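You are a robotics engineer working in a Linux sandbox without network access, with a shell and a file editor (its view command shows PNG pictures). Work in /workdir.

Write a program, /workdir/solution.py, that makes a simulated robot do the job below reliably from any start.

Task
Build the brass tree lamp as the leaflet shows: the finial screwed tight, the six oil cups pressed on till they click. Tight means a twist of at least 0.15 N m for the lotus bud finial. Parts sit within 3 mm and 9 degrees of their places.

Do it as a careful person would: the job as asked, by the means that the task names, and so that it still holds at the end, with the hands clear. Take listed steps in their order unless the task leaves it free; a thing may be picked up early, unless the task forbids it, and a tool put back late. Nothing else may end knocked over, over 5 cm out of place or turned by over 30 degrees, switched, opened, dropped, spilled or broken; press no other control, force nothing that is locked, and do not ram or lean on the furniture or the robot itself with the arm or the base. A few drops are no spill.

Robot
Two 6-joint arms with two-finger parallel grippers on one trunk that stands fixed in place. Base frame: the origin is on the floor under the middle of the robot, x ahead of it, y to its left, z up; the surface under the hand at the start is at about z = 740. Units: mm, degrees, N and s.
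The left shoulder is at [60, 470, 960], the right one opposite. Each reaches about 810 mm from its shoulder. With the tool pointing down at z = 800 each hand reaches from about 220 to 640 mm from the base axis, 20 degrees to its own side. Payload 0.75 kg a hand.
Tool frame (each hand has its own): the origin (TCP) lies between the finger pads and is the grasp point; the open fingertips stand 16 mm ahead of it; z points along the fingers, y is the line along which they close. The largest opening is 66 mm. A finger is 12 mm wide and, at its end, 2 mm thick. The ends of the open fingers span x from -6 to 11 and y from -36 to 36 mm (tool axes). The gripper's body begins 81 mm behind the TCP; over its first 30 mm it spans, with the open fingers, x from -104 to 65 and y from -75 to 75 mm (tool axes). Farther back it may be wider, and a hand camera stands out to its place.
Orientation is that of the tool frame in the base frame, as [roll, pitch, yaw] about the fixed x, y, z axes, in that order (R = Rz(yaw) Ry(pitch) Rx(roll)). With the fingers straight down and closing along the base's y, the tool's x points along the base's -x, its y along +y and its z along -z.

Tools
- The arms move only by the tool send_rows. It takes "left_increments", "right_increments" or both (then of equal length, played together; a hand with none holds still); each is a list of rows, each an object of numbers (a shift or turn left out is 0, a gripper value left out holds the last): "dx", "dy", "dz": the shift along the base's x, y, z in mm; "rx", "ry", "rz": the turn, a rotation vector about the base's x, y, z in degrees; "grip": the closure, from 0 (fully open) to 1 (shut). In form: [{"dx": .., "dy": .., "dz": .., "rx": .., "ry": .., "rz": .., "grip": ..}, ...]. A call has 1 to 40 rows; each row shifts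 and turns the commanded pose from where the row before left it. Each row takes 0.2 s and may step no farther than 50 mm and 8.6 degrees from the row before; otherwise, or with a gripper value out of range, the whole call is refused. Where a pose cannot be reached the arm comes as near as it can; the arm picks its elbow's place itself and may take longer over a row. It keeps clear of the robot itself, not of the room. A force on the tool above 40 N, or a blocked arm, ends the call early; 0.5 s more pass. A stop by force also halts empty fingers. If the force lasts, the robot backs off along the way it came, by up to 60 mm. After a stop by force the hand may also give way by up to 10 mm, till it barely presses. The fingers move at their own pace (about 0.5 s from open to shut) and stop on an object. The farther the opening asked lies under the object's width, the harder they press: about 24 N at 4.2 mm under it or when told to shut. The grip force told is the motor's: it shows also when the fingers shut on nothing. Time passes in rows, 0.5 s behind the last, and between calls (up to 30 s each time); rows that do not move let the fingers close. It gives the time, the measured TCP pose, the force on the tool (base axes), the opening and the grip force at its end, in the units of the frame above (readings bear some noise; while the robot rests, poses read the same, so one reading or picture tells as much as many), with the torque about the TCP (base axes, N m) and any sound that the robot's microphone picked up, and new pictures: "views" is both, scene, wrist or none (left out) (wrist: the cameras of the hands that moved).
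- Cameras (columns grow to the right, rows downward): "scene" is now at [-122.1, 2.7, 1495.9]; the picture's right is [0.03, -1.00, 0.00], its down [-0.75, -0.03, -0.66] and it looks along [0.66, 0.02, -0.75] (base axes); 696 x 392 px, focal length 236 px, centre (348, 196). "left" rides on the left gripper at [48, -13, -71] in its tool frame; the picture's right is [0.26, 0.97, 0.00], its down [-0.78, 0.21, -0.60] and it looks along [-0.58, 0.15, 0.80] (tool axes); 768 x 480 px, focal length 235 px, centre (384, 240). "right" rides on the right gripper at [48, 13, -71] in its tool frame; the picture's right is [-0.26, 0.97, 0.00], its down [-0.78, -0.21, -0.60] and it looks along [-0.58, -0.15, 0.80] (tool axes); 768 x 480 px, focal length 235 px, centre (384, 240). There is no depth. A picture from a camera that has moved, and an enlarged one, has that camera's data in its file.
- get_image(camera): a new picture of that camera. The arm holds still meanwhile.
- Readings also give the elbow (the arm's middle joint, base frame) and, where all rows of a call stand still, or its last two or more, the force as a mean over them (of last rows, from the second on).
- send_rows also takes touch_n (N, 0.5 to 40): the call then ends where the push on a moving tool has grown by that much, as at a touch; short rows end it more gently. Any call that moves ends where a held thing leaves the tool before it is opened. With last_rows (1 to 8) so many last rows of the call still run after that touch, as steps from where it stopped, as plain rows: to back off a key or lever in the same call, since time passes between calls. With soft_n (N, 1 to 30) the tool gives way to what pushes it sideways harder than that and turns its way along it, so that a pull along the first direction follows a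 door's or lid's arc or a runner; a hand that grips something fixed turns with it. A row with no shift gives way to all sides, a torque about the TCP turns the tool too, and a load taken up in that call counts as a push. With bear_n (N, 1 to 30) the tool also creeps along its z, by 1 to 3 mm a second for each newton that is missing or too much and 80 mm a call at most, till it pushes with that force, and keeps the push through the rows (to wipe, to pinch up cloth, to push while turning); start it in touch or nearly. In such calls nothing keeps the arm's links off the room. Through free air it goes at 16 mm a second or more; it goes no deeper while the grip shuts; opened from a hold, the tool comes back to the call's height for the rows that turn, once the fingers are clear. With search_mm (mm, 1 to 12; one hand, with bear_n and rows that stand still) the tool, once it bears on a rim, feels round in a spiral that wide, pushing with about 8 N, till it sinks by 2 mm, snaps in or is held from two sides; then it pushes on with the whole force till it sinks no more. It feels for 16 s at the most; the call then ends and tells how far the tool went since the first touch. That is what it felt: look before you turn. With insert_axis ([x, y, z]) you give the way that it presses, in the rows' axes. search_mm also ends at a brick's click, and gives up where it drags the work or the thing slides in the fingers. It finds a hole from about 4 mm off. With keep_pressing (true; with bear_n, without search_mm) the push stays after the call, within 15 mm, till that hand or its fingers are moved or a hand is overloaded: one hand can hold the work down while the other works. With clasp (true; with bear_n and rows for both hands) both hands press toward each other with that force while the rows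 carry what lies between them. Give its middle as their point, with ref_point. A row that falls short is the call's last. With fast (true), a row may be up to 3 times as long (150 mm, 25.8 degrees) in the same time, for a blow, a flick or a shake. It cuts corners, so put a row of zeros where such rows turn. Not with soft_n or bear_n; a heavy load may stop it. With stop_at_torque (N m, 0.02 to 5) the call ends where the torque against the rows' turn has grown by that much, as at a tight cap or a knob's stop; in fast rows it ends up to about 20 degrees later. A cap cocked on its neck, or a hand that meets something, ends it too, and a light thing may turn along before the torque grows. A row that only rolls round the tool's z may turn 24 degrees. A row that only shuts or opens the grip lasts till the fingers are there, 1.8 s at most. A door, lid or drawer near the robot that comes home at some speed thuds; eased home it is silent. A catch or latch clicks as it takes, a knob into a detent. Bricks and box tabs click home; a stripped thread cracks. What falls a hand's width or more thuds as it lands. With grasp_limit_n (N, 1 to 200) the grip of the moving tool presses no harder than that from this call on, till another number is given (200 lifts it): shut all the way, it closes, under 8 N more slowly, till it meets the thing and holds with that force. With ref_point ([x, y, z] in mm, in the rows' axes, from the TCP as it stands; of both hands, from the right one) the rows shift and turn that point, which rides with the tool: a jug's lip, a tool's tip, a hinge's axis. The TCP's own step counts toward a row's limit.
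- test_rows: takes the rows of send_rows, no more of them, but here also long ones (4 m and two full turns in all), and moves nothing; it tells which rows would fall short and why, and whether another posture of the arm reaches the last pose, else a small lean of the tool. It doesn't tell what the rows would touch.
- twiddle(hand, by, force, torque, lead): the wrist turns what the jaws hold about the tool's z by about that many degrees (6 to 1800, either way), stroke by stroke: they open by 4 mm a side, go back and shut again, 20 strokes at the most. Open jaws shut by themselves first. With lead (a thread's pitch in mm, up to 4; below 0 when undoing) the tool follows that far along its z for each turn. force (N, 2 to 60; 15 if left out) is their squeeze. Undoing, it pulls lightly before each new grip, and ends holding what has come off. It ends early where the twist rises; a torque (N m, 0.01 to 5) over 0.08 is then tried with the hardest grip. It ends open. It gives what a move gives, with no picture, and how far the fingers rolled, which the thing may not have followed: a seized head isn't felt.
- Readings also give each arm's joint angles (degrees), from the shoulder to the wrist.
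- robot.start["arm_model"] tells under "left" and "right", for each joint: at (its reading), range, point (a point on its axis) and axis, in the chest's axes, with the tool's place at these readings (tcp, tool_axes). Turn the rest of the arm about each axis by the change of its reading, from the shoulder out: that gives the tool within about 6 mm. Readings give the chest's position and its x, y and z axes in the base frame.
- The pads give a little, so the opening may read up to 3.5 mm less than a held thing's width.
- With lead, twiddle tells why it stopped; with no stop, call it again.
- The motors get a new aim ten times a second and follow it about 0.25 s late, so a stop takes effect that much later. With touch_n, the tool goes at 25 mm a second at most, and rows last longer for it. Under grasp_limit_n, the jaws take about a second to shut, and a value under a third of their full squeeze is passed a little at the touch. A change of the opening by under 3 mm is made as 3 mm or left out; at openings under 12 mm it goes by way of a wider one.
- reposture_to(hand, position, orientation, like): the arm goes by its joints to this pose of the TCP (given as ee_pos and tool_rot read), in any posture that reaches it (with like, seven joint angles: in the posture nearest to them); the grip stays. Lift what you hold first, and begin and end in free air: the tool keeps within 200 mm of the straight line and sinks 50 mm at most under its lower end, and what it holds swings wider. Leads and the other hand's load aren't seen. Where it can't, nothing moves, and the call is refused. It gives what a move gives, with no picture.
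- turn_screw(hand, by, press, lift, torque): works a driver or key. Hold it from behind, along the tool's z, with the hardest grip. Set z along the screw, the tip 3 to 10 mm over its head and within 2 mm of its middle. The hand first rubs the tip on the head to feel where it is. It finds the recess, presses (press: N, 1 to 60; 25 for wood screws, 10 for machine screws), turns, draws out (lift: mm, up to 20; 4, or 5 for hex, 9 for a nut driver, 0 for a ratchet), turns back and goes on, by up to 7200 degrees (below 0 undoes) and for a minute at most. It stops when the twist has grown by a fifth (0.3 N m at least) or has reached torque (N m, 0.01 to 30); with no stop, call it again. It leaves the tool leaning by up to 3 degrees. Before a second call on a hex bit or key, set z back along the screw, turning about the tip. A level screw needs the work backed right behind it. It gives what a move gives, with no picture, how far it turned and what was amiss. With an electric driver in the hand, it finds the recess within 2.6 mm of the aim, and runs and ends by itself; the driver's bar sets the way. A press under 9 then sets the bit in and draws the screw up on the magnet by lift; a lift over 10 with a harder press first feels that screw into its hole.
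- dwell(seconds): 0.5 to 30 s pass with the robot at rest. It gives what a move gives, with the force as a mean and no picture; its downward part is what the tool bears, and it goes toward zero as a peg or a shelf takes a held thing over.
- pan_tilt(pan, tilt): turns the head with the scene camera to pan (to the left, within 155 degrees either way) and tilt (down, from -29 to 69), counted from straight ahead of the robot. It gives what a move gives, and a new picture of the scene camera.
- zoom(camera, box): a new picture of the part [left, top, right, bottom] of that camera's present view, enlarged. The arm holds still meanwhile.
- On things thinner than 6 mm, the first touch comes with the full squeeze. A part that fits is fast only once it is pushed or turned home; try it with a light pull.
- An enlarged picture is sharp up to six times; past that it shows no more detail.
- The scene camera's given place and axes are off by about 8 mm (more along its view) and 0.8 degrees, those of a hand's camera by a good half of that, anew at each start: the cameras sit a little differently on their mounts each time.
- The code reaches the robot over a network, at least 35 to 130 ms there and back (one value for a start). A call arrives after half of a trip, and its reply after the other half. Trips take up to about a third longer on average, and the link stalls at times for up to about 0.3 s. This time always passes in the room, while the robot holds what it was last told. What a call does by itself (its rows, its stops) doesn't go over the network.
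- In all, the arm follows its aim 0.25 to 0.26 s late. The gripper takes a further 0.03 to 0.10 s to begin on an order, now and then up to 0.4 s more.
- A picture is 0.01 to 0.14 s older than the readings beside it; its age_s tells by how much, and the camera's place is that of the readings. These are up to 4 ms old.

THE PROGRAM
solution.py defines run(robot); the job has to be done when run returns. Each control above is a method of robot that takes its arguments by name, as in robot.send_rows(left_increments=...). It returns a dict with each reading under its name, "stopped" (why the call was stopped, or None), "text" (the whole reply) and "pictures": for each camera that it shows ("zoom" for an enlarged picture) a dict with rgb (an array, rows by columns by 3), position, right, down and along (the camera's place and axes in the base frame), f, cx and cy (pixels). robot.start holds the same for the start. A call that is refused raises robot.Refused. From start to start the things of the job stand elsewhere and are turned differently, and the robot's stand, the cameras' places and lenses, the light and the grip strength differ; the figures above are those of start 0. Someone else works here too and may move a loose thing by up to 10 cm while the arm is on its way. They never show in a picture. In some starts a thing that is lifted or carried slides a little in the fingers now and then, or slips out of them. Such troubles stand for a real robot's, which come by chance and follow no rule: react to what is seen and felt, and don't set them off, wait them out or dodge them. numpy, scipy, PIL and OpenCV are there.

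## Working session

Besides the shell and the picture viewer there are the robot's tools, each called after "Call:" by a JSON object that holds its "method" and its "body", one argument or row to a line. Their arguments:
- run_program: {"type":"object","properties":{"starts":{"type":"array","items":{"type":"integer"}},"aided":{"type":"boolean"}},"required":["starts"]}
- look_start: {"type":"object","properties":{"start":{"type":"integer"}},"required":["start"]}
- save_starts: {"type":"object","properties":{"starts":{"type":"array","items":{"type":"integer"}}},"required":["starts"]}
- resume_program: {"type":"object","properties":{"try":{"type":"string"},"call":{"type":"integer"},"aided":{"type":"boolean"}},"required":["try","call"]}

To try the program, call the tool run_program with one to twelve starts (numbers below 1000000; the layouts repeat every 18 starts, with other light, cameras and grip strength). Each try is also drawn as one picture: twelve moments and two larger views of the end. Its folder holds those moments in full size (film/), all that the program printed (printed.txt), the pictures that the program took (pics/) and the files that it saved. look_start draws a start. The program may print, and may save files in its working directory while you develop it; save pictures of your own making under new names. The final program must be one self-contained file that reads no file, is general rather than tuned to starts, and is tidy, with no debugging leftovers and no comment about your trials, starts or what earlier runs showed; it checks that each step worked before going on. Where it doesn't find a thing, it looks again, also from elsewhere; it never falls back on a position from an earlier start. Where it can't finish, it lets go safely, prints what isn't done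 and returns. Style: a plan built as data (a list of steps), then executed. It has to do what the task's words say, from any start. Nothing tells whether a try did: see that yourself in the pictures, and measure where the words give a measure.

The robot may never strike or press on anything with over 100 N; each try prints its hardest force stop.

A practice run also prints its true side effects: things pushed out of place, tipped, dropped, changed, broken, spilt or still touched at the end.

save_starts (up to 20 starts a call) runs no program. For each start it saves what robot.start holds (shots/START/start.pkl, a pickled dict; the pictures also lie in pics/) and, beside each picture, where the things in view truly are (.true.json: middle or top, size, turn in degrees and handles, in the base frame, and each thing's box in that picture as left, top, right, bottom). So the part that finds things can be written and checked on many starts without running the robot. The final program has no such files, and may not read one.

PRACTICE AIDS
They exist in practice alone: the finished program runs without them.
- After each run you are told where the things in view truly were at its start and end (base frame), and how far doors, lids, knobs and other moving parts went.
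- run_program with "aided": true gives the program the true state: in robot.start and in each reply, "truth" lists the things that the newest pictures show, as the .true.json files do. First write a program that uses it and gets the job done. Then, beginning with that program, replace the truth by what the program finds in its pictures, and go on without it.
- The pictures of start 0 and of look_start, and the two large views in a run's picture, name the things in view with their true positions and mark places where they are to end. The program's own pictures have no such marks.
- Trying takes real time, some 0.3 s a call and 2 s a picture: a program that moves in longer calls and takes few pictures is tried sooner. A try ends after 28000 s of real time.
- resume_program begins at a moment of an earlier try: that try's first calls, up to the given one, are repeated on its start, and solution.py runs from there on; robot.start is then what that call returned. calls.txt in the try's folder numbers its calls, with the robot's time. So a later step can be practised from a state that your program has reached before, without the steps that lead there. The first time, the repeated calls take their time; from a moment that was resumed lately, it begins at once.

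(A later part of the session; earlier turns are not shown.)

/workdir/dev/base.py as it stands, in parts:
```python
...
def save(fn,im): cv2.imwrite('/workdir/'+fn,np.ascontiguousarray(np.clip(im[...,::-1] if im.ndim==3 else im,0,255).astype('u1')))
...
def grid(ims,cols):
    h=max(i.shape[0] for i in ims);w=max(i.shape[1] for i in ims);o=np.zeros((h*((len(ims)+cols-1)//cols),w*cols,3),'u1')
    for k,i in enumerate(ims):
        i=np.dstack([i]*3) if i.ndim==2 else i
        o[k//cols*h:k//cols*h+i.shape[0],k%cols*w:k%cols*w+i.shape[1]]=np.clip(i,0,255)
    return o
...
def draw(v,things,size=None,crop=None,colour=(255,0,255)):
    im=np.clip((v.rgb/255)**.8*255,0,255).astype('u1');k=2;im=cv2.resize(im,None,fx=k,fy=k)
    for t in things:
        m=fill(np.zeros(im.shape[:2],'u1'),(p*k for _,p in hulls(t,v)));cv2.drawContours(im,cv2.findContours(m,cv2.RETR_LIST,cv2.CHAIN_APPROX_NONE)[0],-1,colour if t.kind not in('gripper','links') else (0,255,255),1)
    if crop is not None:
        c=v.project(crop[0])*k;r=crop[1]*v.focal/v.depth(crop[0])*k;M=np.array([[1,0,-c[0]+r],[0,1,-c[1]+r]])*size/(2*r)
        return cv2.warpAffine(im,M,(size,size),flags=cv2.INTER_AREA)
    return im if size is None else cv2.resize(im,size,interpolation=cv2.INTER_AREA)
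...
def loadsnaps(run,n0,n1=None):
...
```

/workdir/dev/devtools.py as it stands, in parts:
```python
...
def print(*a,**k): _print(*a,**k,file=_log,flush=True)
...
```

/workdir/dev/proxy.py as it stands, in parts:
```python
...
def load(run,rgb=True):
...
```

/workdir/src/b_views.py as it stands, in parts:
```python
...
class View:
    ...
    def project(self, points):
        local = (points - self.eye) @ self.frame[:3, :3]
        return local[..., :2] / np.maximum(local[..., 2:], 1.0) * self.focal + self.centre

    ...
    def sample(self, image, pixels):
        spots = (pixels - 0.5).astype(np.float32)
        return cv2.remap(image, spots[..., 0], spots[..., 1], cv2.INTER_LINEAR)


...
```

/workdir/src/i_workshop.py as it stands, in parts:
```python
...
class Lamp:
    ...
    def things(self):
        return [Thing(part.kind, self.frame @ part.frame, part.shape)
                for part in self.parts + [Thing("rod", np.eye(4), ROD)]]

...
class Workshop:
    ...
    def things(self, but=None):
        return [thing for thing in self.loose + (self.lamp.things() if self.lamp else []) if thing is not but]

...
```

```bash
cd /workdir && cat src/i_workshop.py src/j_skills.py dev/devtools.py dev/exp7.py
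```

```text
# ---------------------------------------------------------------- what is where

STOCK = Counter({"drip plate": 1, "long arm": 1, "middle arm": 1, "short arm": 1, "top bowl": 1,
                 "cup": 6, "bead": 4, "finial": 1})
PARK = (280, 480, 1080, 0, 0)  # poses of the left tool as x, y, z, azimuth, lean; the right one mirrors them
CALIBRATION_POSES = (
    (240, 450, 900, 50, -20), (460, 400, 870, 20, 55), (540, 190, 1040, 45, 45), (430, 180, 1050, 30, -16),
    (400, 180, 1030, -50, 10), (380, 400, 1030, -50, 10), (540, 440, 870, -120, -20), (570, 380, 870, -100, 55),
    (590, 350, 870, -45, 55), (380, 360, 900, -20, 10), (290, 470, 900, -60, 45))


def mirrored(hand, x, y, z, azimuth, lean):
    return pose([x, y * SIDE[hand], z], tool_axes(azimuth * SIDE[hand], lean))


def other(hand):
    return HANDS[1 - HANDS.index(hand)]


class Lamp:
    """The foot, whose x runs square to a face of the rod, and the parts on it, in the foot's frame."""

    def __init__(self, frame):
        self.frame, self.parts = frame, [Thing("foot", np.eye(4))]

    def things(self):
        return [Thing(part.kind, self.frame @ part.frame, part.shape)
                for part in self.parts + [Thing("rod", np.eye(4), ROD)]]

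    def column(self):
        """The foot and the round parts on the rod, as one thing."""
        parts = [part for part in self.parts if part.kind in ("foot", "drip plate", "bead", "finial")]
        return Thing("lamp", self.frame, Shape([apply(part.frame, piece) for part in parts
                                                for piece in part.shape.pieces], rough=0.3))

    def branches(self):
        return [thing for thing in self.things() if thing.kind in ("top bowl", "cup", *PEG_REACH)]

    @property
    def bare_from(self):
        return max(part.corners()[:, 2].max() for part in self.parts if part.kind != "cup")


class Workshop:
    """The robot with what it knows of the table, the lamp and what its hands hold."""

    def __init__(self, robot):
        self.rig = Rig(robot)
        self.mat = self.lamp = self.furniture = None
        self.leaflet, self.loose, self.loads, self.homes = [], [], dict.fromkeys(HANDS), {}

    def things(self, but=None):
        return [thing for thing in self.loose + (self.lamp.things() if self.lamp else []) if thing is not but]

    def held(self, hand):
        load = self.loads[hand]
        return Thing(load.kind, self.rig.tool(hand) @ load.frame)

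    def missing(self):
        present = self.loose + self.lamp.parts + [load for load in self.loads.values() if load]
        return STOCK - Counter(thing.kind for thing in present)

    # ---- moving about

    def space(self, hand, things, other_at=None):
        return Space(self.rig.arms[hand].chain, hand, things + self.rig.bodies(other(hand), other_at), self.furniture)

    def spaces(self, things):
        """What each arm has to keep clear of while the other one is at its home."""
        return {hand: self.space(hand, things, self.homes[other(hand)]) for hand in HANDS}

    def path(self, hand, q):
        load = self.loads[hand]
        corners = self.space(hand, self.things()).route(self.rig.joints(hand), q, self.rig.arms[hand].width, load)
        return self.rig.sweep(hand, corners, 0.8 if load else 1.1)

    def posture(self, hand, tool):
        q = self.rig.arms[hand].chain.posture(tool)
        if q is None:
            raise Trouble("a pose is out of reach")
        return q

    def go(self, hand, q):
        if np.abs(q - self.rig.joints(hand)).max() > 2.5:
            self.rig.move({hand: self.path(hand, q)})

    def park(self):
        for hand in sorted(HANDS, key=lambda hand: -SIDE[hand] * self.rig.tool(hand)[1, 3]):
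            self.go(hand, self.posture(hand, mirrored(hand, *PARK)))

    def choose_homes(self):
        """Each hand's home is where its camera looks down on the lamp from that arm's side."""
        for hand in HANDS:
            chain, centre = self.rig.arms[hand].chain, self.lamp.frame[:3, 3]
            space, options = Space(chain, hand, self.things(), self.furniture), []
            for swing in range(0, 61, 15):
                azimuth = bearing(centre - chain.shoulder) - SIDE[hand] * swing
                for lean in (25, 35, 45):
                    tool = pose(centre - 270 * heading(azimuth) + Z * 290, tool_axes(azimuth, lean))
                    cost = space.strain([tool], OPEN, least=30) + abs(wrap(azimuth + 70 * SIDE[hand])) / 40
                    options.append(Option(cost + abs(lean - 40) / 30, hand, tool, 0))
            self.homes[hand] = self.posture(hand, min(options).tool)

    def go_home(self, hand):
        self.go(hand, self.homes[hand])
        if not self.loads[hand] and self.rig.arms[hand].width < OPEN - 4:
            self.rig.grip(hand, OPEN)

    # ---- looking

    def tiles(self):
        """Enlarged pictures of the scene camera that cover the table."""
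        return [self.rig.zoom("scene", np.array([[x, y, MAT]]), 150) for x in (650, 370) for y in (430, 0, -430)]

    def close_ups(self, points, margin, cameras=HANDS + ("scene",)):
        """Enlarged pictures of some points from the cameras that can see them."""
        views = []
        for camera in cameras:
            lens = self.rig.lens(camera)
            if not all(lens.hides(point) for point in points):
                views.append(self.rig.zoom(camera, points, margin))
        return [view for view in views if view]

    def blind(self):
        return [Thing("leaflet", np.eye(4), Shape([piece])) for piece in self.leaflet]

    def find_lamp(self, tiles, helpers):
        self.mat = Mat(tiles)
        self.leaflet = find_leaflet(tiles, self.mat)
        self.furniture = Shape([block((0, 1200), (-900, 900), (600, TABLE)), PLATFORM, self.mat.piece] + self.leaflet)
        feet = survey(tiles, helpers, [], Counter(["foot"]), self.mat, self.blind())
        if not feet:
            raise Trouble("the lamp's foot is not to be seen")
        self.lamp = Lamp(pose(feet[0].frame[:3, 3]))

    def set_up(self):
        """Calibrates the arms and cameras on the table, and finds everything on it."""
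        rig = self.rig
        rig.move({hand: rig.sweep(hand, [rig.joints(hand) - [0, 9, 0, 0, 0, 0],
                                         self.posture(hand, mirrored(hand, *PARK))]) for hand in HANDS})
        rig.turn_head(0, 50)
        tiles, views = self.tiles(), []
        self.find_lamp(tiles, [])
        for numbers in CALIBRATION_POSES + (PARK,):
            postures = {hand: self.posture(hand, mirrored(hand, *numbers)) for hand in HANDS}
            paths = {hand: self.path(hand, q) for hand, q in postures.items()
                     if self.space(hand, self.things()).gap(q, OPEN) > 25}
            if paths:
                reply = rig.play(paths, rest=2, views="wrist")
                views += [rig.view(hand, reply["pictures"][hand]) for hand in paths]
        agreeing = rig.calibration.fit(tiles, views)
        if min(agreeing.values()) < 5:
            raise Trouble("the cameras can't be brought to agree")
        self.find_lamp(tiles, views)
        self.loose = survey(tiles, views, self.things(), STOCK, self.mat, self.blind())
        self.choose_homes()
        rig.move({hand: self.path(hand, self.homes[hand]) for hand in HANDS})
        self.check_lamp(np.arange(0, 90, 0.5))

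    def refresh(self):
        """Forgets the loose parts that are seen to be gone, and looks for all that are missing."""
        tiles = self.tiles()
        for thing in list(self.loose):
            for tile in sharpest(tiles, thing.middle, 1):
                seen, brass, _ = brass_areas(thing, tile, clear_sight(tile, thing, self.things(but=thing)))
                if seen > 250 and brass < 0.5 * seen:
                    self.loose.remove(thing)
        self.loose += survey(tiles, [], self.things(), self.missing(), self.mat, self.blind())

    def fit_lamp(self, views, yaws=(), more=(), reaches=(5, 3, 2, 1.2)):
        """Fits the lamp, and more things along with it; yaws: by how much the rod may have turned."""
        lamp, others = self.lamp, self.loose + self.lamp.branches()
        yaw, marks = sight_rod(lamp.frame, lamp.bare_from, views, lamp.branches() + [thing for thing, _ in more],
                               bearing(lamp.frame[:3, 0]) + np.array(yaws if len(yaws) else [0.0]))
        fit = Fit([(lamp.column(), doubt([3, 3, 1], [0.01] * 3))] + list(more), views,
                  others + [Thing("rod", lamp.frame, Shape(ROD.pieces[:1]))] * int(lamp.bare_from < 100), reaches, marks)
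        lamp.frame = pose(fit.things[0].frame[:3, 3], lamp.frame[:3, :3] if yaw is None else turn(Z * yaw))
        if DEBUG: print('   lamp',lamp.frame[:3,3],bearing(lamp.frame[:3,0]),[v.camera for v in views],[v.camera for v in marks],fit.found.round(),fit.sought,fit.values.round(1))
        return fit

    def check_lamp(self, yaws=np.arange(-8, 8.1, 0.5)):
        views = self.close_ups(apply(self.lamp.frame, [Z * 10, Z * ROD_TOP]), 45)
        self.fit_lamp(views, yaws, reaches=(8, 5, 3, 2, 1.2))
        return views


# ---------------------------------------------------------------- taking parts up and putting them down

def nearest_grasp(thing, lean, option):
    """The grasp of a part, as it is now seen, that is most like a planned one."""
    tool = min(grasps(thing, lean), key=lambda tool: length(turn_between(tool, option.tool)))
    return shifted(tool, Z * option.above)


def look_closely(shop, thing):
    """Refines where a loose part lies; if it isn't there as believed, takes note of what is seen instead."""
    others = shop.things(but=thing)
    views = shop.close_ups(thing.middle[None], thing.shape.radius + 14)
    if DEBUG: [snap(shop.rig,f'{shop.rig.robot._n}_{v.camera}',v,things=[(thing.kind,thing.frame)]) for v in views]
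    fit = rest_fit(thing, views, others, shop.mat)
    if DEBUG: print('   closely',thing.kind,[v.camera for v in views],fit.thing.middle.round(1),(fit.thing.middle-thing.middle).round(1),round(fit.thing.tilt,1),round(fit.support,2),fit.sought,round(fit.merit))
    if fit.support < 0.4:
        shop.loose.remove(thing)
        raise Trouble(f"the {thing.kind} is not where it was")
    thing.frame = fit.thing.frame


def squared_up(load):
    """A part's pose in the tool's frame, once the pads have centred it between them."""
    axis = load.frame[:3, 2]
    frame = turned(load.frame, np.degrees(np.cross(axis, axis * [1, 0, 1])), load.middle)
    if load.kind in PEG_REACH:
        frame = turned(frame, np.degrees(np.cross(frame[:3, 0], frame[:3, 0] * [1, 0, 1])), load.middle)
    return Thing(load.kind, shifted(frame, -Y * apply(frame, Z * GRIPS[load.kind].height)[1]))


def check_grip(shop, hand):
    load = shop.loads[hand]
    if not -5 < shop.rig.arms[hand].width - GRIPS[load.kind].width < 3:
        raise Trouble(f"the {load.kind} is not properly in the fingers")


def take(shop, thing, lean, option):
    rig, hand, tool = shop.rig, option.hand, option.tool
    shop.go_home(other(hand))
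    shop.go(hand, shop.posture(hand, backed(tool, STANDOFF)))
    rig.grip(hand, GRIPS[thing.kind].opening)
    for far in (STANDOFF, 18):
        rig.settle(hand, backed(tool, far), 3.0)
        look_closely(shop, thing)
        tool = nearest_grasp(thing, lean, option)
    rig.settle(hand, backed(tool, 7), 1.5)
    rig.settle(hand, tool, 1.0)
    shop.loose.remove(thing)
    shop.loads[hand] = squared_up(Thing(thing.kind, inverse(rig.tool(hand)) @ thing.frame))
    rig.grip(hand, 0)
    if DEBUG: print('   gripped',rig.arms[hand].width,(inverse(rig.tool(hand)) @ thing.frame-shop.loads[hand].frame)[:3,3])
    check_grip(shop, hand)
    rig.slide(hand, shifted(tool, Z * 20), 6.0, rest=0)
    rig.slide(hand, shifted(backed(tool, STANDOFF), Z * 10))
    check_grip(shop, hand)


def choose(shop, seat):
    """The loose part of the seat's kind, and the grasp, that bring it there most easily."""
    every = [(hand, lean) for hand in HANDS for lean in leans(seat.kind)]
    things = sorted((thing for thing in shop.loose if thing.kind == seat.kind),
                    key=lambda thing: length(thing.middle - shop.lamp.frame[:3, 3]))
    for thing in things:
        spaces = shop.spaces(shop.things(but=thing))
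        takes = table_options(spaces, thing, every)
        seats = seat_options(spaces, seat, takes)
        if DEBUG: print('  choose',thing.kind,thing.middle.round(),{k[0][0]+str(k[1]):(round(takes[k].cost,1),round(seats[k].cost,1),round(seats[k].above)) for k in seats})
        if seats:
            key = min(seats, key=lambda key: takes[key].cost + 1.5 * seats[key].cost)
            return thing, key[1], takes[key]
    raise Trouble(f"no {seat.kind} can be brought to its place")


# ---------------------------------------------------------------- putting parts on the lamp

def plan_seating(shop, hand, seat):
    """The best way to seat the part as the hand now holds it."""
    space, load = shop.space(hand, shop.things()), shop.loads[hand]
    option = min(seat_option(space, seat, frame @ inverse(load.frame)) for frame in seat.frames())
    if option.cost == np.inf:
        raise Trouble(f"the {seat.kind} can't be seated as it is held")
    return option


def load_doubt(shop, hand):
    """The pads keep a part centred and square; it may have slid and pivoted between them."""
    return doubt([2.0, 0.7, 2.0], [0.5, 2.5, 0.5], shop.rig.tool(hand)[:3, :3])


def sight_load_on_rod(shop, hand):
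    """Measures how the held part stands to the rod."""
    held = shop.held(hand)
    views = shop.close_ups(np.array([held.middle, apply(shop.lamp.frame, Z * (ROD_TOP - 60))]),
                           min(held.shape.radius, 70) + 5)
    if DEBUG: [snap(shop.rig,f'{shop.rig.robot._n}_{v.camera}',v,things=[(held.kind,held.frame)]) for v in views]
    fit = shop.fit_lamp(views, more=[(held, load_doubt(shop, hand))], reaches=(4, 2.5, 1.5, 1.0))
    if DEBUG: print('   load',held.kind,round(fit.support,2),np.sqrt(np.diag(fit.covariance))[:12].round(1))
    shop.loads[hand] = Thing(held.kind, inverse(shop.rig.tool(hand)) @ fit.thing.frame)


def thread(shop, hand, step):
    """Lowers the held part down the rod."""
    rig, seat = shop.rig, step.seat(shop.lamp)
    option = plan_seating(shop, hand, seat)
    place = inverse(shop.lamp.frame) @ option.tool @ shop.loads[hand].frame

    def tool_at(height):
        return shifted(shop.lamp.frame @ place @ inverse(shop.loads[hand].frame), Z * height)

    shop.go(hand, shop.posture(hand, tool_at(seat.rise + HOVER)))
    for height in (HOVER - 4, 3):
        rig.settle(hand, tool_at(seat.rise + height), 1.5 if height > 3 else 0.7)
        check_grip(shop, hand)
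        sight_load_on_rod(shop, hand)
    rig.settle(hand, tool_at(seat.rise + 1), 0.7)
    for height in [seat.rise - 10, seat.rise - 22] + list(np.arange(seat.rise - 40, option.above + 12, -35)) + [option.above + 1]:
        if height > option.above:
            lag = rig.slide(hand, tool_at(height), 4.0 if height > seat.rise - 45 else 9.0, touching=True, rest=2)[2]
            if DEBUG: tell(rig,'foot',seat.kind.split()[0] if seat.kind in PEG_REACH else seat.kind)
            if lag > 6:
                raise Trouble(f"the {seat.kind} sticks on the rod")
    rig.grip(hand, GRIPS[seat.kind].opening)
    shop.lamp.parts.append(Thing(seat.kind, place))
    shop.loads[hand] = None
    rig.slide(hand, withdrawn(rig.tool(hand)))


class Step(namedtuple("Step", "kind skill height yaw side", defaults=(0, 0))):
    """A part, how it is put on, and the height of its underside over that of the foot."""

    def seat(self, lamp):
        frame = lamp.frame @ pose(Z * self.height, turn(Z * self.yaw))
        return Seat(self.kind, frame, ROD_TOP - self.height, max(ROD_SHOULDER - 25 - self.height, 0))


PLAN = [
    Step("drip plate", thread, 32),
    Step("bead", thread, 50),
    Step("long arm", thread, 76),
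    Step("bead", thread, 92),
    Step("middle arm", thread, 118, 90),
    Step("bead", thread, 134),
    Step("short arm", thread, 160),
    Step("bead", thread, 176),
    Step("top bowl", thread, 202),
]
import sys,os,pickle,time,json,traceback
sys.path.insert(0,'/workdir/dev')
from proxy import Proxy
np.set_printoptions(precision=2,suppress=True,linewidth=200)
START=int(os.getcwd().split('start')[-1].split('_')[0])
_log=open('log.txt','w');_print=print
def print(*a,**k): _print(*a,**k,file=_log,flush=True)
def cached_rig(robot):
    rig=Rig(Proxy(robot));rig.calibration.joints,rig.calibration.mounts=pickle.load(open(f'/workdir/runs/007_start{START}/cal.pkl','rb'));return rig
def snap(rig,name,view,**kw):
    if view is not None: pickle.dump(dict({k:x for k,x in view.__dict__.items() if k not in('robot','brass')},qs={h:rig.joints(h) for h in HANDS},tools={h:rig.tool(h) for h in HANDS},widths={h:rig.arms[h].width for h in HANDS},**kw),open(f'v_{name}.pkl','wb'))
    else: print('no view',name)
    return view
def go(rig,pace=1,**goals):
    r=rig.play({h:rig.sweep(h,[rig.arms[h].chain.solutions(t)[0] for t in (T if isinstance(T,list) else [T])],pace) for h,T in goals.items()})
    if r['stopped']: print('STOPPED',r['stopped'])
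    return r
def P(x,y,z,az,lean,roll=0): return pose([x,y,z],tool_axes(az,lean)@turn(Z*roll))
def true_things():
    T={}
    for c in ['scene','left','right']:
        for t in json.load(open(f'/workdir/shots/{START%18}/pics/000_{c}.true.json'))['things']: T[(t['name'],tuple(t['centre']))]=t
    return list(T.values())
def tell(rig,*names):
    r=rig.call('get_image',camera='scene');T=r.get('truth') or []
    if isinstance(T,dict): T=T.get('things') or T.get('scene') or T
    out=[t for t in T if any(n in t['name'] for n in names)]
    print('  truth',[(t['name'][-9:],t['centre'],t['yaw'],t['tilt']) for t in out if 'foot' in t['name'] or t['centre'][2]>770]);return out
def brief(r): return {k:v for k,v in r.items() if k not in('pictures','text','truth') and not any(s in k for s in('joint','elbow','chest','head','ee_pos','tool_rot','time_s')) and v is not None}
def qs(rig,h,T): return rig.arms[h].chain.solutions(T)[0].round()
def where(rig,name,near):
    T=[t for t in rig.call('get_image',camera='scene')['truth'] if name in t['name']];return min(T,key=lambda t:length(np.subtract(t['centre'],near)))
DEBUG=1
def dump(shop,name='shop'):
    r=shop.rig.robot;shop.rig.robot=None
    class Pk(pickle.Pickler):
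        def persistent_id(s,o):
            if isinstance(o,type) and o.__module__==Shape.__module__: return 'c:'+o.__name__
            if isinstance(o,Shape):
                for k,v in SHAPES.items():
                    if v is o: return 's:'+k
    with open(name+'.pkl','wb') as f: Pk(f).dump(shop)
    shop.rig.robot=r
def undump(fn):
    class U(pickle.Unpickler):
        def persistent_load(s,p): return globals()[p[2:]] if p[0]=='c' else SHAPES[p[2:]]
    return U(open(fn,'rb')).load()
def run(robot):
    rs=open('/workdir/dev/resume.txt').read().split()
    if rs:
        shop=undump(f'/workdir/runs/{rs[0]}/shop{rs[1]}.pkl');shop.rig.robot=Proxy(robot);first=int(rs[1])
    else:
        shop=Workshop(Proxy(robot));shop.set_up();first=0
        pickle.dump((shop.rig.calibration.joints,shop.rig.calibration.mounts),open('cal.pkl','wb'))
    for i,step in list(enumerate(PLAN))[first:]:
        dump(shop,f'shop{i}');print('STEP',i,step.kind,'call',shop.rig.robot._n,'cpu',round(time.process_time()))
        for attempt in range(3):
            try:
                shop.refresh();thing,lean,option=choose(shop,step.seat(shop.lamp))
                take(shop,thing,lean,option);step.skill(shop,option.hand,step);shop.go_home(option.hand);break
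            except Trouble as t:
                print('TROUBLE',t)
                if any(shop.loads.values()): return
                shop.park()
    dump(shop,f'shop{i+1}');print('END call',shop.rig.robot._n)
```

```bash
cd /workdir && cat dev/base.py dev/show.py dev/proxy.py lg build.py dev/lay.py && python3 -c "
import json
T=json.load(open('shots/5/pics/000_scene.true.json'))
for t in T['things']: print({k:v for k,v in t.items() if k!='box'})
"
```

```text
import sys,glob,pickle,json,time
sys.path.insert(0,'/workdir/dev')
for _f in sorted(glob.glob('/workdir/src/*.py')): exec(compile(open(_f).read(),_f,'exec'))
from proxy import load
np.set_printoptions(precision=2,suppress=True,linewidth=200)
import os
if os.path.exists("/workdir/m.png") and "keep" not in sys.argv: os.remove("/workdir/m.png")
def save(fn,im): cv2.imwrite('/workdir/'+fn,np.ascontiguousarray(np.clip(im[...,::-1] if im.ndim==3 else im,0,255).astype('u1')))
def rd(r,h): return pose(r[h+'_ee_pos'],Rotation.from_euler('xyz',r[h+'_tool_rot'],degrees=True).as_matrix())
def truth(start):
    T={}
    for c in ['scene','left','right']:
        for t in json.load(open(f'/workdir/shots/{start%18}/pics/000_{c}.true.json'))['things']: T[(t['name'],tuple(t['centre']))]=t
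    return list(T.values())
def views_of(L):
    ch={h:Chain(h,L[0]['r']) for h in HANDS};V=[];last=None;gains={c:white_balance([p['rgb']]) for c,p in L[0]['r']['pictures'].items()}
    for e in L:
        if 'r' not in e: continue
        if 'left_ee_pos' in e['r']: last=e['r']
        for c,p in e['r']['pictures'].items():
            cam=e['kw']['camera'] if c=='zoom' else c
            q=None if cam=='scene' else ch[cam].nearest(rd(last,cam),np.delete(last[cam+'_joint angles'],2)*ch[cam].signs)
            v=View(cam,p,gains[cam],q);v.zoom=c=='zoom';v.n=e['n'];v.file=p['file'];v.reading=last;V.append(v)
    return ch,V
def grid(ims,cols):
    h=max(i.shape[0] for i in ims);w=max(i.shape[1] for i in ims);o=np.zeros((h*((len(ims)+cols-1)//cols),w*cols,3),'u1')
    for k,i in enumerate(ims):
        i=np.dstack([i]*3) if i.ndim==2 else i
        o[k//cols*h:k//cols*h+i.shape[0],k%cols*w:k%cols*w+i.shape[1]]=np.clip(i,0,255)
    return o
def snaps(run,pat='*'):
    out={}
    for f in sorted(glob.glob(f'/workdir/runs/{run}/v_{pat}.pkl')):
        v=View.__new__(View);v.__dict__=pickle.load(open(f,'rb'));v.rgb=v.rgb.astype('f4');out[f.split('/v_')[1][:-4]]=v
    return out
from scipy.optimize import least_squares
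KIND={'tree lamp foot':'foot','brass drip plate':'drip plate','brass spacer bead':'bead','long cross arm':'long arm','middle cross arm':'middle arm','short cross arm':'short arm','brass top bowl':'top bowl','lotus bud finial':'finial','brass oil cup':'cup'}
def draw(v,things,size=None,crop=None,colour=(255,0,255)):
    im=np.clip((v.rgb/255)**.8*255,0,255).astype('u1');k=2;im=cv2.resize(im,None,fx=k,fy=k)
    for t in things:
        m=fill(np.zeros(im.shape[:2],'u1'),(p*k for _,p in hulls(t,v)));cv2.drawContours(im,cv2.findContours(m,cv2.RETR_LIST,cv2.CHAIN_APPROX_NONE)[0],-1,colour if t.kind not in('gripper','links') else (0,255,255),1)
    if crop is not None:
        c=v.project(crop[0])*k;r=crop[1]*v.focal/v.depth(crop[0])*k;M=np.array([[1,0,-c[0]+r],[0,1,-c[1]+r]])*size/(2*r)
        return cv2.warpAffine(im,M,(size,size),flags=cv2.INTER_AREA)
    return im if size is None else cv2.resize(im,size,interpolation=cv2.INTER_AREA)
class Replay:
    """a Rig fed from a log"""
    def __init__(s,run):
        s.L=load(run);s.start=s.L[0]['r'];s.rig=Rig(s);f=f'/workdir/runs/{run}/cal.pkl'
        s.rig.calibration.joints,s.rig.calibration.mounts=pickle.load(open(f if os.path.exists(f) else f'/workdir/runs/007_{run[4:]}/cal.pkl','rb'));s.V=[]
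        for e in s.L[1:]:
            if 'r' not in e: continue
            if 'left_ee_pos' in e['r']: [a.read(e['r']) for a in s.rig.arms.values()]
            for c,p in e['r']['pictures'].items():
                v=s.rig.view(e['kw']['camera'] if c=='zoom' else c,p);v.n=e['n'];v.zoom=c=='zoom';v.tools={h:s.rig.tool(h) for h in HANDS};s.V.append(v)
def loadsnaps(run,n0,n1=None):
    d=glob.glob(f'/workdir/runs/{run}*')[0];out=[];st=load(run,rgb=False)[0]['r'];ch={h:Chain(h,st) for h in HANDS}
    for f in sorted(glob.glob(d+'/v_*.pkl'),key=lambda f:int(f.split('/v_')[1].split('_')[0])):
        n=int(f.split('/v_')[1].split('_')[0])
        if n0<=n<=(n1 or n0):
            v=View.__new__(View);v.__dict__=pickle.load(open(f,'rb'));v.n=n;v.robot=[]
            for h in HANDS:
                e,w,t=ch[h].links(v.qs[h]);v.robot+=[Thing('gripper',t,gripper(h,round(v.widths[h]))),Thing('links',np.eye(4),Shape([tube(ch[h].shoulder,e,42),tube(e,w,42)]))]
            v.things=[Thing(k,f) for k,f in v.things];out.append(v)
    return out
from base import *
V=loadsnaps(sys.argv[1],int(sys.argv[2]),int(sys.argv[3]));w=int(sys.argv[4]) if len(sys.argv)>4 else 440
print([(v.n,v.camera) for v in V])
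save('m.png',grid([draw(v,v.things,(w,w*5//8)) for v in V],1320//w))
import pickle, time, cv2, os, numpy as np
class Proxy:
    """records every call and its pictures (own/NNN_cam.png)"""
    def __init__(s,robot):
        s._r=robot;s.start=robot.start;s.Refused=robot.Refused;s._f=open('log.pkl','wb');s._n=0;os.makedirs('own',exist_ok=True);s._rec('start',{},robot.start,0)
    def _rec(s,name,kw,r,dt):
        r=dict(r);pics=r.get('pictures') or {};r['pictures']={}
        for c,p in pics.items():
            fn='own/%04d_%s.png'%(s._n,c);cv2.imwrite(fn,np.ascontiguousarray(p['rgb'][...,::-1]),[cv2.IMWRITE_PNG_COMPRESSION,1]);r['pictures'][c]=dict(p,rgb=fn)
        pickle.dump(dict(n=s._n,name=name,kw=kw,r=r,dt=dt),s._f);s._f.flush()
    def note(s,name,**kw): pickle.dump(dict(n=s._n,name=name,note=kw),s._f);s._f.flush()
    def __getattr__(s,name):
        fn=getattr(s._r,name)
        def call(**kw):
            t=time.time();r=fn(**kw);s._n+=1;s._rec(name,kw,r,time.time()-t);return r
        return call
def load(run,rgb=True):
    import glob
    d=sorted(glob.glob(f'/workdir/runs/{run}')+glob.glob(f'/workdir/runs/{run}_*'))[0];L=[]
    with open(d+'/log.pkl','rb') as f:
        while True:
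            try: L.append(pickle.load(f))
            except (EOFError,pickle.UnpicklingError): break
    nums=iter(sorted({f[:3] for f in os.listdir(d+'/pics')})) if os.path.isdir(d+'/pics') else None
    for e in L:
        pics=e.get('r',{}).get('pictures',{})
        if pics and not os.path.isdir(d+'/own'): k=next(nums)
        for p in pics.values():
            p['file']=d+'/'+p['rgb'] if p['rgb'].startswith('own') else d+'/pics/'+k+p['rgb'][3:]
            if rgb: p['rgb']=cv2.imread(p['file'])[...,::-1].copy()
    return L
#!/bin/bash
sed 's/np.float64//g; s/np.int64//g; s/array//g; s/  */ /g' /workdir/runs/$1*/log.txt | cut -c1-${2:-260}
import sys,glob,re
src=''.join(open(f).read() for f in sorted(glob.glob('/workdir/src/*.py')))
if len(sys.argv)>1:
    src+='\n'+open('/workdir/dev/devtools.py').read()+'\n'+open('/workdir/dev/'+sys.argv[1]+'.py').read()
else:
    src=''.join(l for l in src.splitlines(True) if 'DEBUG' not in l)
open('/workdir/solution.py','w').write(src)
from base import *
MATS=[(445,140),(505,50),(468,35),(418,25),(448,50),(485,0),(455,-70),(452,105),(440,0),(445,-90),(505,-40),(442,45),(448,-35),(420,90),(455,-175),(505,0),(440,35),(500,-30)]
class FakeMat(Mat):
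    def __init__(s,c):
        s.centre=np.array(c,float);s.axes=np.eye(2);s.half=np.array([160,400.]);s.corners=s.centre+s.half*[[1,1],[1,-1],[-1,-1],[-1,1]]
def true_thing(t):
    k=KIND[t['name']];sh=SHAPES[k]
    if k=='foot': return Thing(k,pose([*t['centre'][:2],749],turn(Z*t['yaw'])))
    if k in PEG_REACH: R=turn(Z*t['yaw'])
    elif t['tilt']>30: R=turn(Z*t['yaw'])@turn(Y*t['tilt'])
    elif t['tilt']>3: R=turn(X*t['tilt'])
    else: R=turn(Z*t['yaw'])
    return Thing(k,pose(t['centre']-R@sh.middle,R))
def layout(s):
    st=pickle.load(open(f'/workdir/shots/{s}/start.pkl','rb'));return st,FakeMat(MATS[s]),[true_thing(t) for t in truth(s)]
{'name': 'tree lamp foot', 'centre': [529.0, 3.0, 864.0], 'size': [126.0, 126.0, 230.0], 'yaw': -111.0, 'tilt': 0, 'foot_top_z': [749.0, 979.0]}
{'name': 'brass drip plate', 'centre': [590.0, -155.0, 758.0], 'size': [112.0, 112.0, 18.0], 'yaw': -90.0, 'tilt': 0, 'foot_top_z': [749.0, 767.0]}
{'name': 'brass spacer bead', 'centre': [579.0, 367.0, 762.0], 'size': [27.0, 27.0, 26.0], 'yaw': 76.0, 'tilt': 0, 'foot_top_z': [749.0, 775.0]}
{'name': 'long cross arm', 'centre': [510.0, 145.0, 761.0], 'size': [227.0, 24.0, 25.0], 'yaw': 0.0, 'tilt': 0, 'foot_top_z': [749.0, 774.0]}
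{'name': 'brass spacer bead', 'centre': [454.0, 306.0, 762.0], 'size': [27.0, 27.0, 26.0], 'yaw': -139.0, 'tilt': 0, 'foot_top_z': [749.0, 775.0]}
{'name': 'middle cross arm', 'centre': [525.0, 215.0, 761.0], 'size': [179.0, 24.0, 25.0], 'yaw': 0.0, 'tilt': 0, 'foot_top_z': [749.0, 774.0]}
{'name': 'brass spacer bead', 'centre': [497.0, 360.0, 762.0], 'size': [27.0, 27.0, 26.0], 'yaw': -101.0, 'tilt': 0, 'foot_top_z': [749.0, 775.0]}
{'name': 'short cross arm', 'centre': [605.0, 294.0, 761.0], 'size': [131.0, 24.0, 25.0], 'yaw': 179.0, 'tilt': 0, 'foot_top_z': [749.0, 774.0]}
{'name': 'brass spacer bead', 'centre': [349.0, 269.0, 762.0], 'size': [27.0, 27.0, 26.0], 'yaw': 77.0, 'tilt': 0, 'foot_top_z': [749.0, 775.0]}
{'name': 'brass top bowl', 'centre': [584.0, -285.0, 757.0], 'size': [68.0, 68.0, 16.0], 'yaw': 18.0, 'tilt': 0, 'foot_top_z': [749.0, 765.0]}
{'name': 'lotus bud finial', 'centre': [584.0, -368.0, 762.0], 'size': [27.0, 27.0, 46.0], 'yaw': -72.0, 'tilt': 90, 'foot_top_z': [749.0, 776.0]}
{'name': 'brass oil cup', 'centre': [416.0, -393.0, 755.0], 'size': [38.0, 36.0, 27.0], 'yaw': 0.0, 'tilt': 68, 'foot_top_z': [733.0, 777.0]}
{'name': 'brass oil cup', 'centre': [466.0, -262.0, 762.0], 'size': [38.0, 36.0, 27.0], 'yaw': 42.0, 'tilt': 0, 'foot_top_z': [749.0, 776.0]}
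{'name': 'brass oil cup', 'centre': [473.0, -402.0, 754.0], 'size': [38.0, 36.0, 27.0], 'yaw': -101.0, 'tilt': 0, 'foot_top_z': [740.0, 767.0]}
{'name': 'brass oil cup', 'centre': [468.0, -189.0, 762.0], 'size': [38.0, 36.0, 27.0], 'yaw': -30.0, 'tilt': 0, 'foot_top_z': [749.0, 776.0]}
{'name': 'brass oil cup', 'centre': [389.0, -17.0, 762.0], 'size': [38.0, 36.0, 27.0], 'yaw': -154.0, 'tilt': 0, 'foot_top_z': [749.0, 776.0]}
```

```bash
cd /workdir && ./lg 015 220 | tail -40; ls runs/015_start5 | head -40
```

```text
 lamp [528.71 2.83 749.61] 69.0 ['left', 'right', 'scene'] ['left', 'right', 'scene'] [244.] [385.] [ 1.6 -0.1 0. 0. -0. -0. 0.7 -0.1 0.4 -0.1 0.3 -0.5]
STEP 0 drip plate call 24 cpu 20
 choose drip plate [ 590. -155. 758.] {'r-40': ((1.8), (6.3), 107), 'r-35': ((1.8), (6.6), 107), 'r35': ((1.8), (4.2), 61), 'r40': ((1.9), (3.7), 61), 'r45': ((1.9), (3.7), 61), 'r50': ((2.0), (3.7), 46), 'r55': ((2.0), 
 slide [-0.1 1.8 -0.1] [ 0.3 -0.3 0.2] {'rest': 2} 
 closely drip plate ['left', 'right'] [ 589.1 -154.6 756.7] [-0.7 0.7 -0.8] 0.1 0.84 [237.] 9580
 slide [ 0.2 -0.3 -0.5] [ 0.2 0.2 -0.4] {'rest': 2} 
 closely drip plate ['right'] [ 592.2 -156.3 755.8] [ 3.1 -1.7 -0.9] 0.1 0.83 [158.] 4103
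 slide [ 0.9 -0.2 0.5] [-0.2 0. 0. ] {'rest': 2} 
 slide [1.1 0.8 1.6] [ 0.1 -0. -0.1] {'rest': 2} 
 slide [1.9 0.9 2.2] [ 0.2 -0.4 -0.1] {'rest': 2} 
 slide [0.9 0.2 0.4] [ 0.1 -0.2 -0. ] {'rest': 2} 
 slide [-0.1 -0.2 0. ] [-0.1 -0. -0. ] {'rest': 2} 
 gripped 22.0 [-0.33 0.57 0.34]
 slide [ -3.4 -3.3 -12. ] [-0.6 1. -0.1] {'rest': 0} 
 slide [-1.1 -0.1 -1.2] [-0.3 0.4 -0. ] {} 
 slide [-0.2 -0. -0.9] [-0.1 0.1 0.1] {'rest': 2} 
rod [('left', (69.0), (10.3), (0.1)), ('right', (69.0), (4.5), (0.1)), ('scene', (69.0), (10.7), (-0.3))]
 lamp [528.91 4.15 749.61] 69.0 ['left', 'right', 'scene'] ['left', 'right', 'scene'] [ 0. 279.] [ 0. 334.] [ 0.2 1.3 0. -0. 0. -0. -0.2 -0.7 1.4 2.2 0.2 0. -0.6 0.4 0. -0. 1.6 0.2]
 load drip plate 0.8 [0.4 0.9 1. 0. 0. 0. 0.6 0.9 0.6 0.7 0.4 0.5]
 slide [-0.3 0.3 -4.1] [-0.1 0.6 -0. ] {'rest': 2} 
 slide [ 0.5 1.2 -3.9] [-0.1 -0.1 -0. ] {'rest': 2} 
 slide [ 0.3 1.2 -2.1] [-0. 0.1 -0.2] {'rest': 2} 
 slide [-0. 0.7 -0.1] [ 0. -0. -0.1] {'rest': 2} 
rod [('left', (69.0), (10.7), (-0.4)), ('right', (69.0), (3.2), (0.2)), ('scene', (69.0), (10.7), (-1.6))]
 lamp [528.78 4.23 749.61] 69.0 ['left', 'right', 'scene'] ['left', 'right', 'scene'] [ 0. 274.] [ 0. 327.] [-0.1 0.1 -0. 0. 0. -0. -0.2 -0.2 0.1 0.2 0.3 0. -0.4 0.4 0. -0.1 1.7 0.3]
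 load drip plate 0.8 [0.4 0.9 1. 0. 0. 0. 0.6 0.9 0.6 0.7 0.4 0.5]
 slide [-1. -1.1 -1.4] [-0.4 0.3 0.1] {'rest': 2} 
 slide [-0.8 -0.9 -0.3] [-0.2 0.1 0.2] {'rest': 2} 
 slide [ 0.1 -0.1 2.5] [ 0.2 -0.1 -0. ] {'rest': 2} 
 slide [0.6 0. 0.6] [ 0. -0.2 -0. ] {'rest': 2} 
 slide [-0.3 -0. -0. ] [0. 0.2 0.1] {'rest': 2} 
 slide [-0.7 -0.7 -0.5] [ 0. 0.3 -0.1] {'touching': True, 'rest': 2} 
 truth [('lamp foot', [529.0, 3.0, 864.0], -111.0, 0), ('rip plate', [528.0, 1.0, 979.0], 14.0, 2)]
 slide [-0.5 -0.8 1.8] [-0. 0. -0.1] {'touching': True, 'rest': 2} 
 truth [('lamp foot', [529.0, 3.0, 864.0], -111.0, 0), ('rip plate', [528.0, 1.0, 969.0], 14.0, 2)]
 slide [-0.3 0.2 4.4] [ 0.3 -0.3 -0.1] {'touching': True, 'rest': 2} 
 truth [('lamp foot', [529.0, 3.0, 864.0], -111.0, 0), ('rip plate', [529.0, 2.0, 954.0], 14.0, 2)]
 slide [-0.2 0.1 6.7] [ 0.7 -0.5 -0.4] {'touching': True, 'rest': 2} 
 truth [('lamp foot', [529.0, 3.0, 864.0], -111.0, 0), ('rip plate', [529.0, 2.0, 921.0], 14.0, 2)]
TROUBLE the drip plate sticks on the rod
cal.pkl
calls.txt
film
film.png
log.pkl
log.txt
own
pics
printed.txt
shop0.pkl
solution.py
v_35_left.pkl
v_35_right.pkl
v_37_right.pkl
v_50_left.pkl
v_50_right.pkl
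v_50_scene.pkl
v_57_left.pkl
v_57_right.pkl
v_57_scene.pkl
```

```bash
cd /workdir/dev && cat > t20.py <<'E'
from base import *
V=loadsnaps('015',35,57)
print([(v.n,v.camera) for v in V])
ims=[]
for v in V:
    if (v.n,v.camera) in [(35,'left'),(35,'right'),(37,'right'),(57,'left'),(57,'right'),(57,'scene')]:
        ims.append(draw(v,[],440,(v.things[0].middle,68)))
save('m.png',grid(ims,3))
E
python3 t20.py
```

```text
[(35, 'right'), (35, 'left'), (37, 'right'), (50, 'scene'), (50, 'right'), (50, 'left'), (57, 'scene'), (57, 'left'), (57, 'right')]
```

View /workdir/m.png

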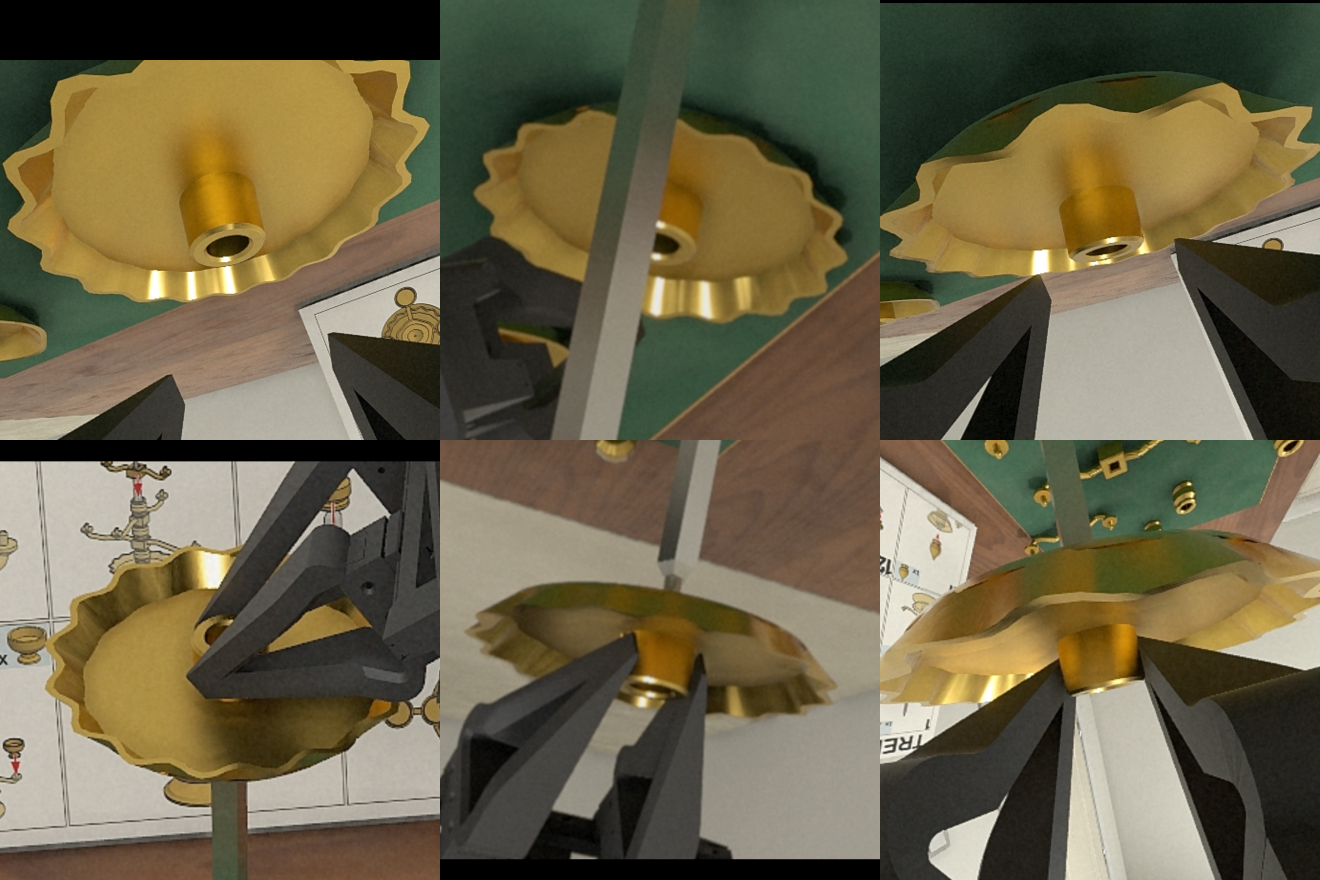

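```bash
cd /workdir/dev && cat > t20.py <<'E'
from base import *
V=loadsnaps('015',35,37)
ims=[]
for v in V:
    # top view at rim height
    for z in (760.0,):
        g=np.arange(-66,66,0.3);P=np.dstack([590+g[:,None]+0*g[None],-155+g[None]+0*g[:,None],np.full((len(g),)*2,z)])
        im=np.ascontiguousarray(v.sample(v.rgb,v.project(P)));im=np.clip((im/255)**.8*255,0,255).astype('u1')
        for r in (50,53,56): cv2.circle(im,(220*8,220*8),int(r/0.3*8),(255,0,255),1,shift=3)
        ims.append(im)
for v in V:
    g=np.arange(-66,66,0.3);P=np.dstack([590+g[:,None]+0*g[None],-155+g[None]+0*g[:,None],np.full((len(g),)*2,749.)])
    im=np.ascontiguousarray(v.sample(v.rgb,v.project(P)));im=np.clip((im/255)**.6*255,0,255).astype('u1')
    for r in (40,44,48): cv2.circle(im,(220*8,220*8),int(r/0.3*8),(255,0,255),1,shift=3)
    ims.append(im)
save('m.png',grid(ims,3))
E
python3 t20.py
```

```text
(no output)
```

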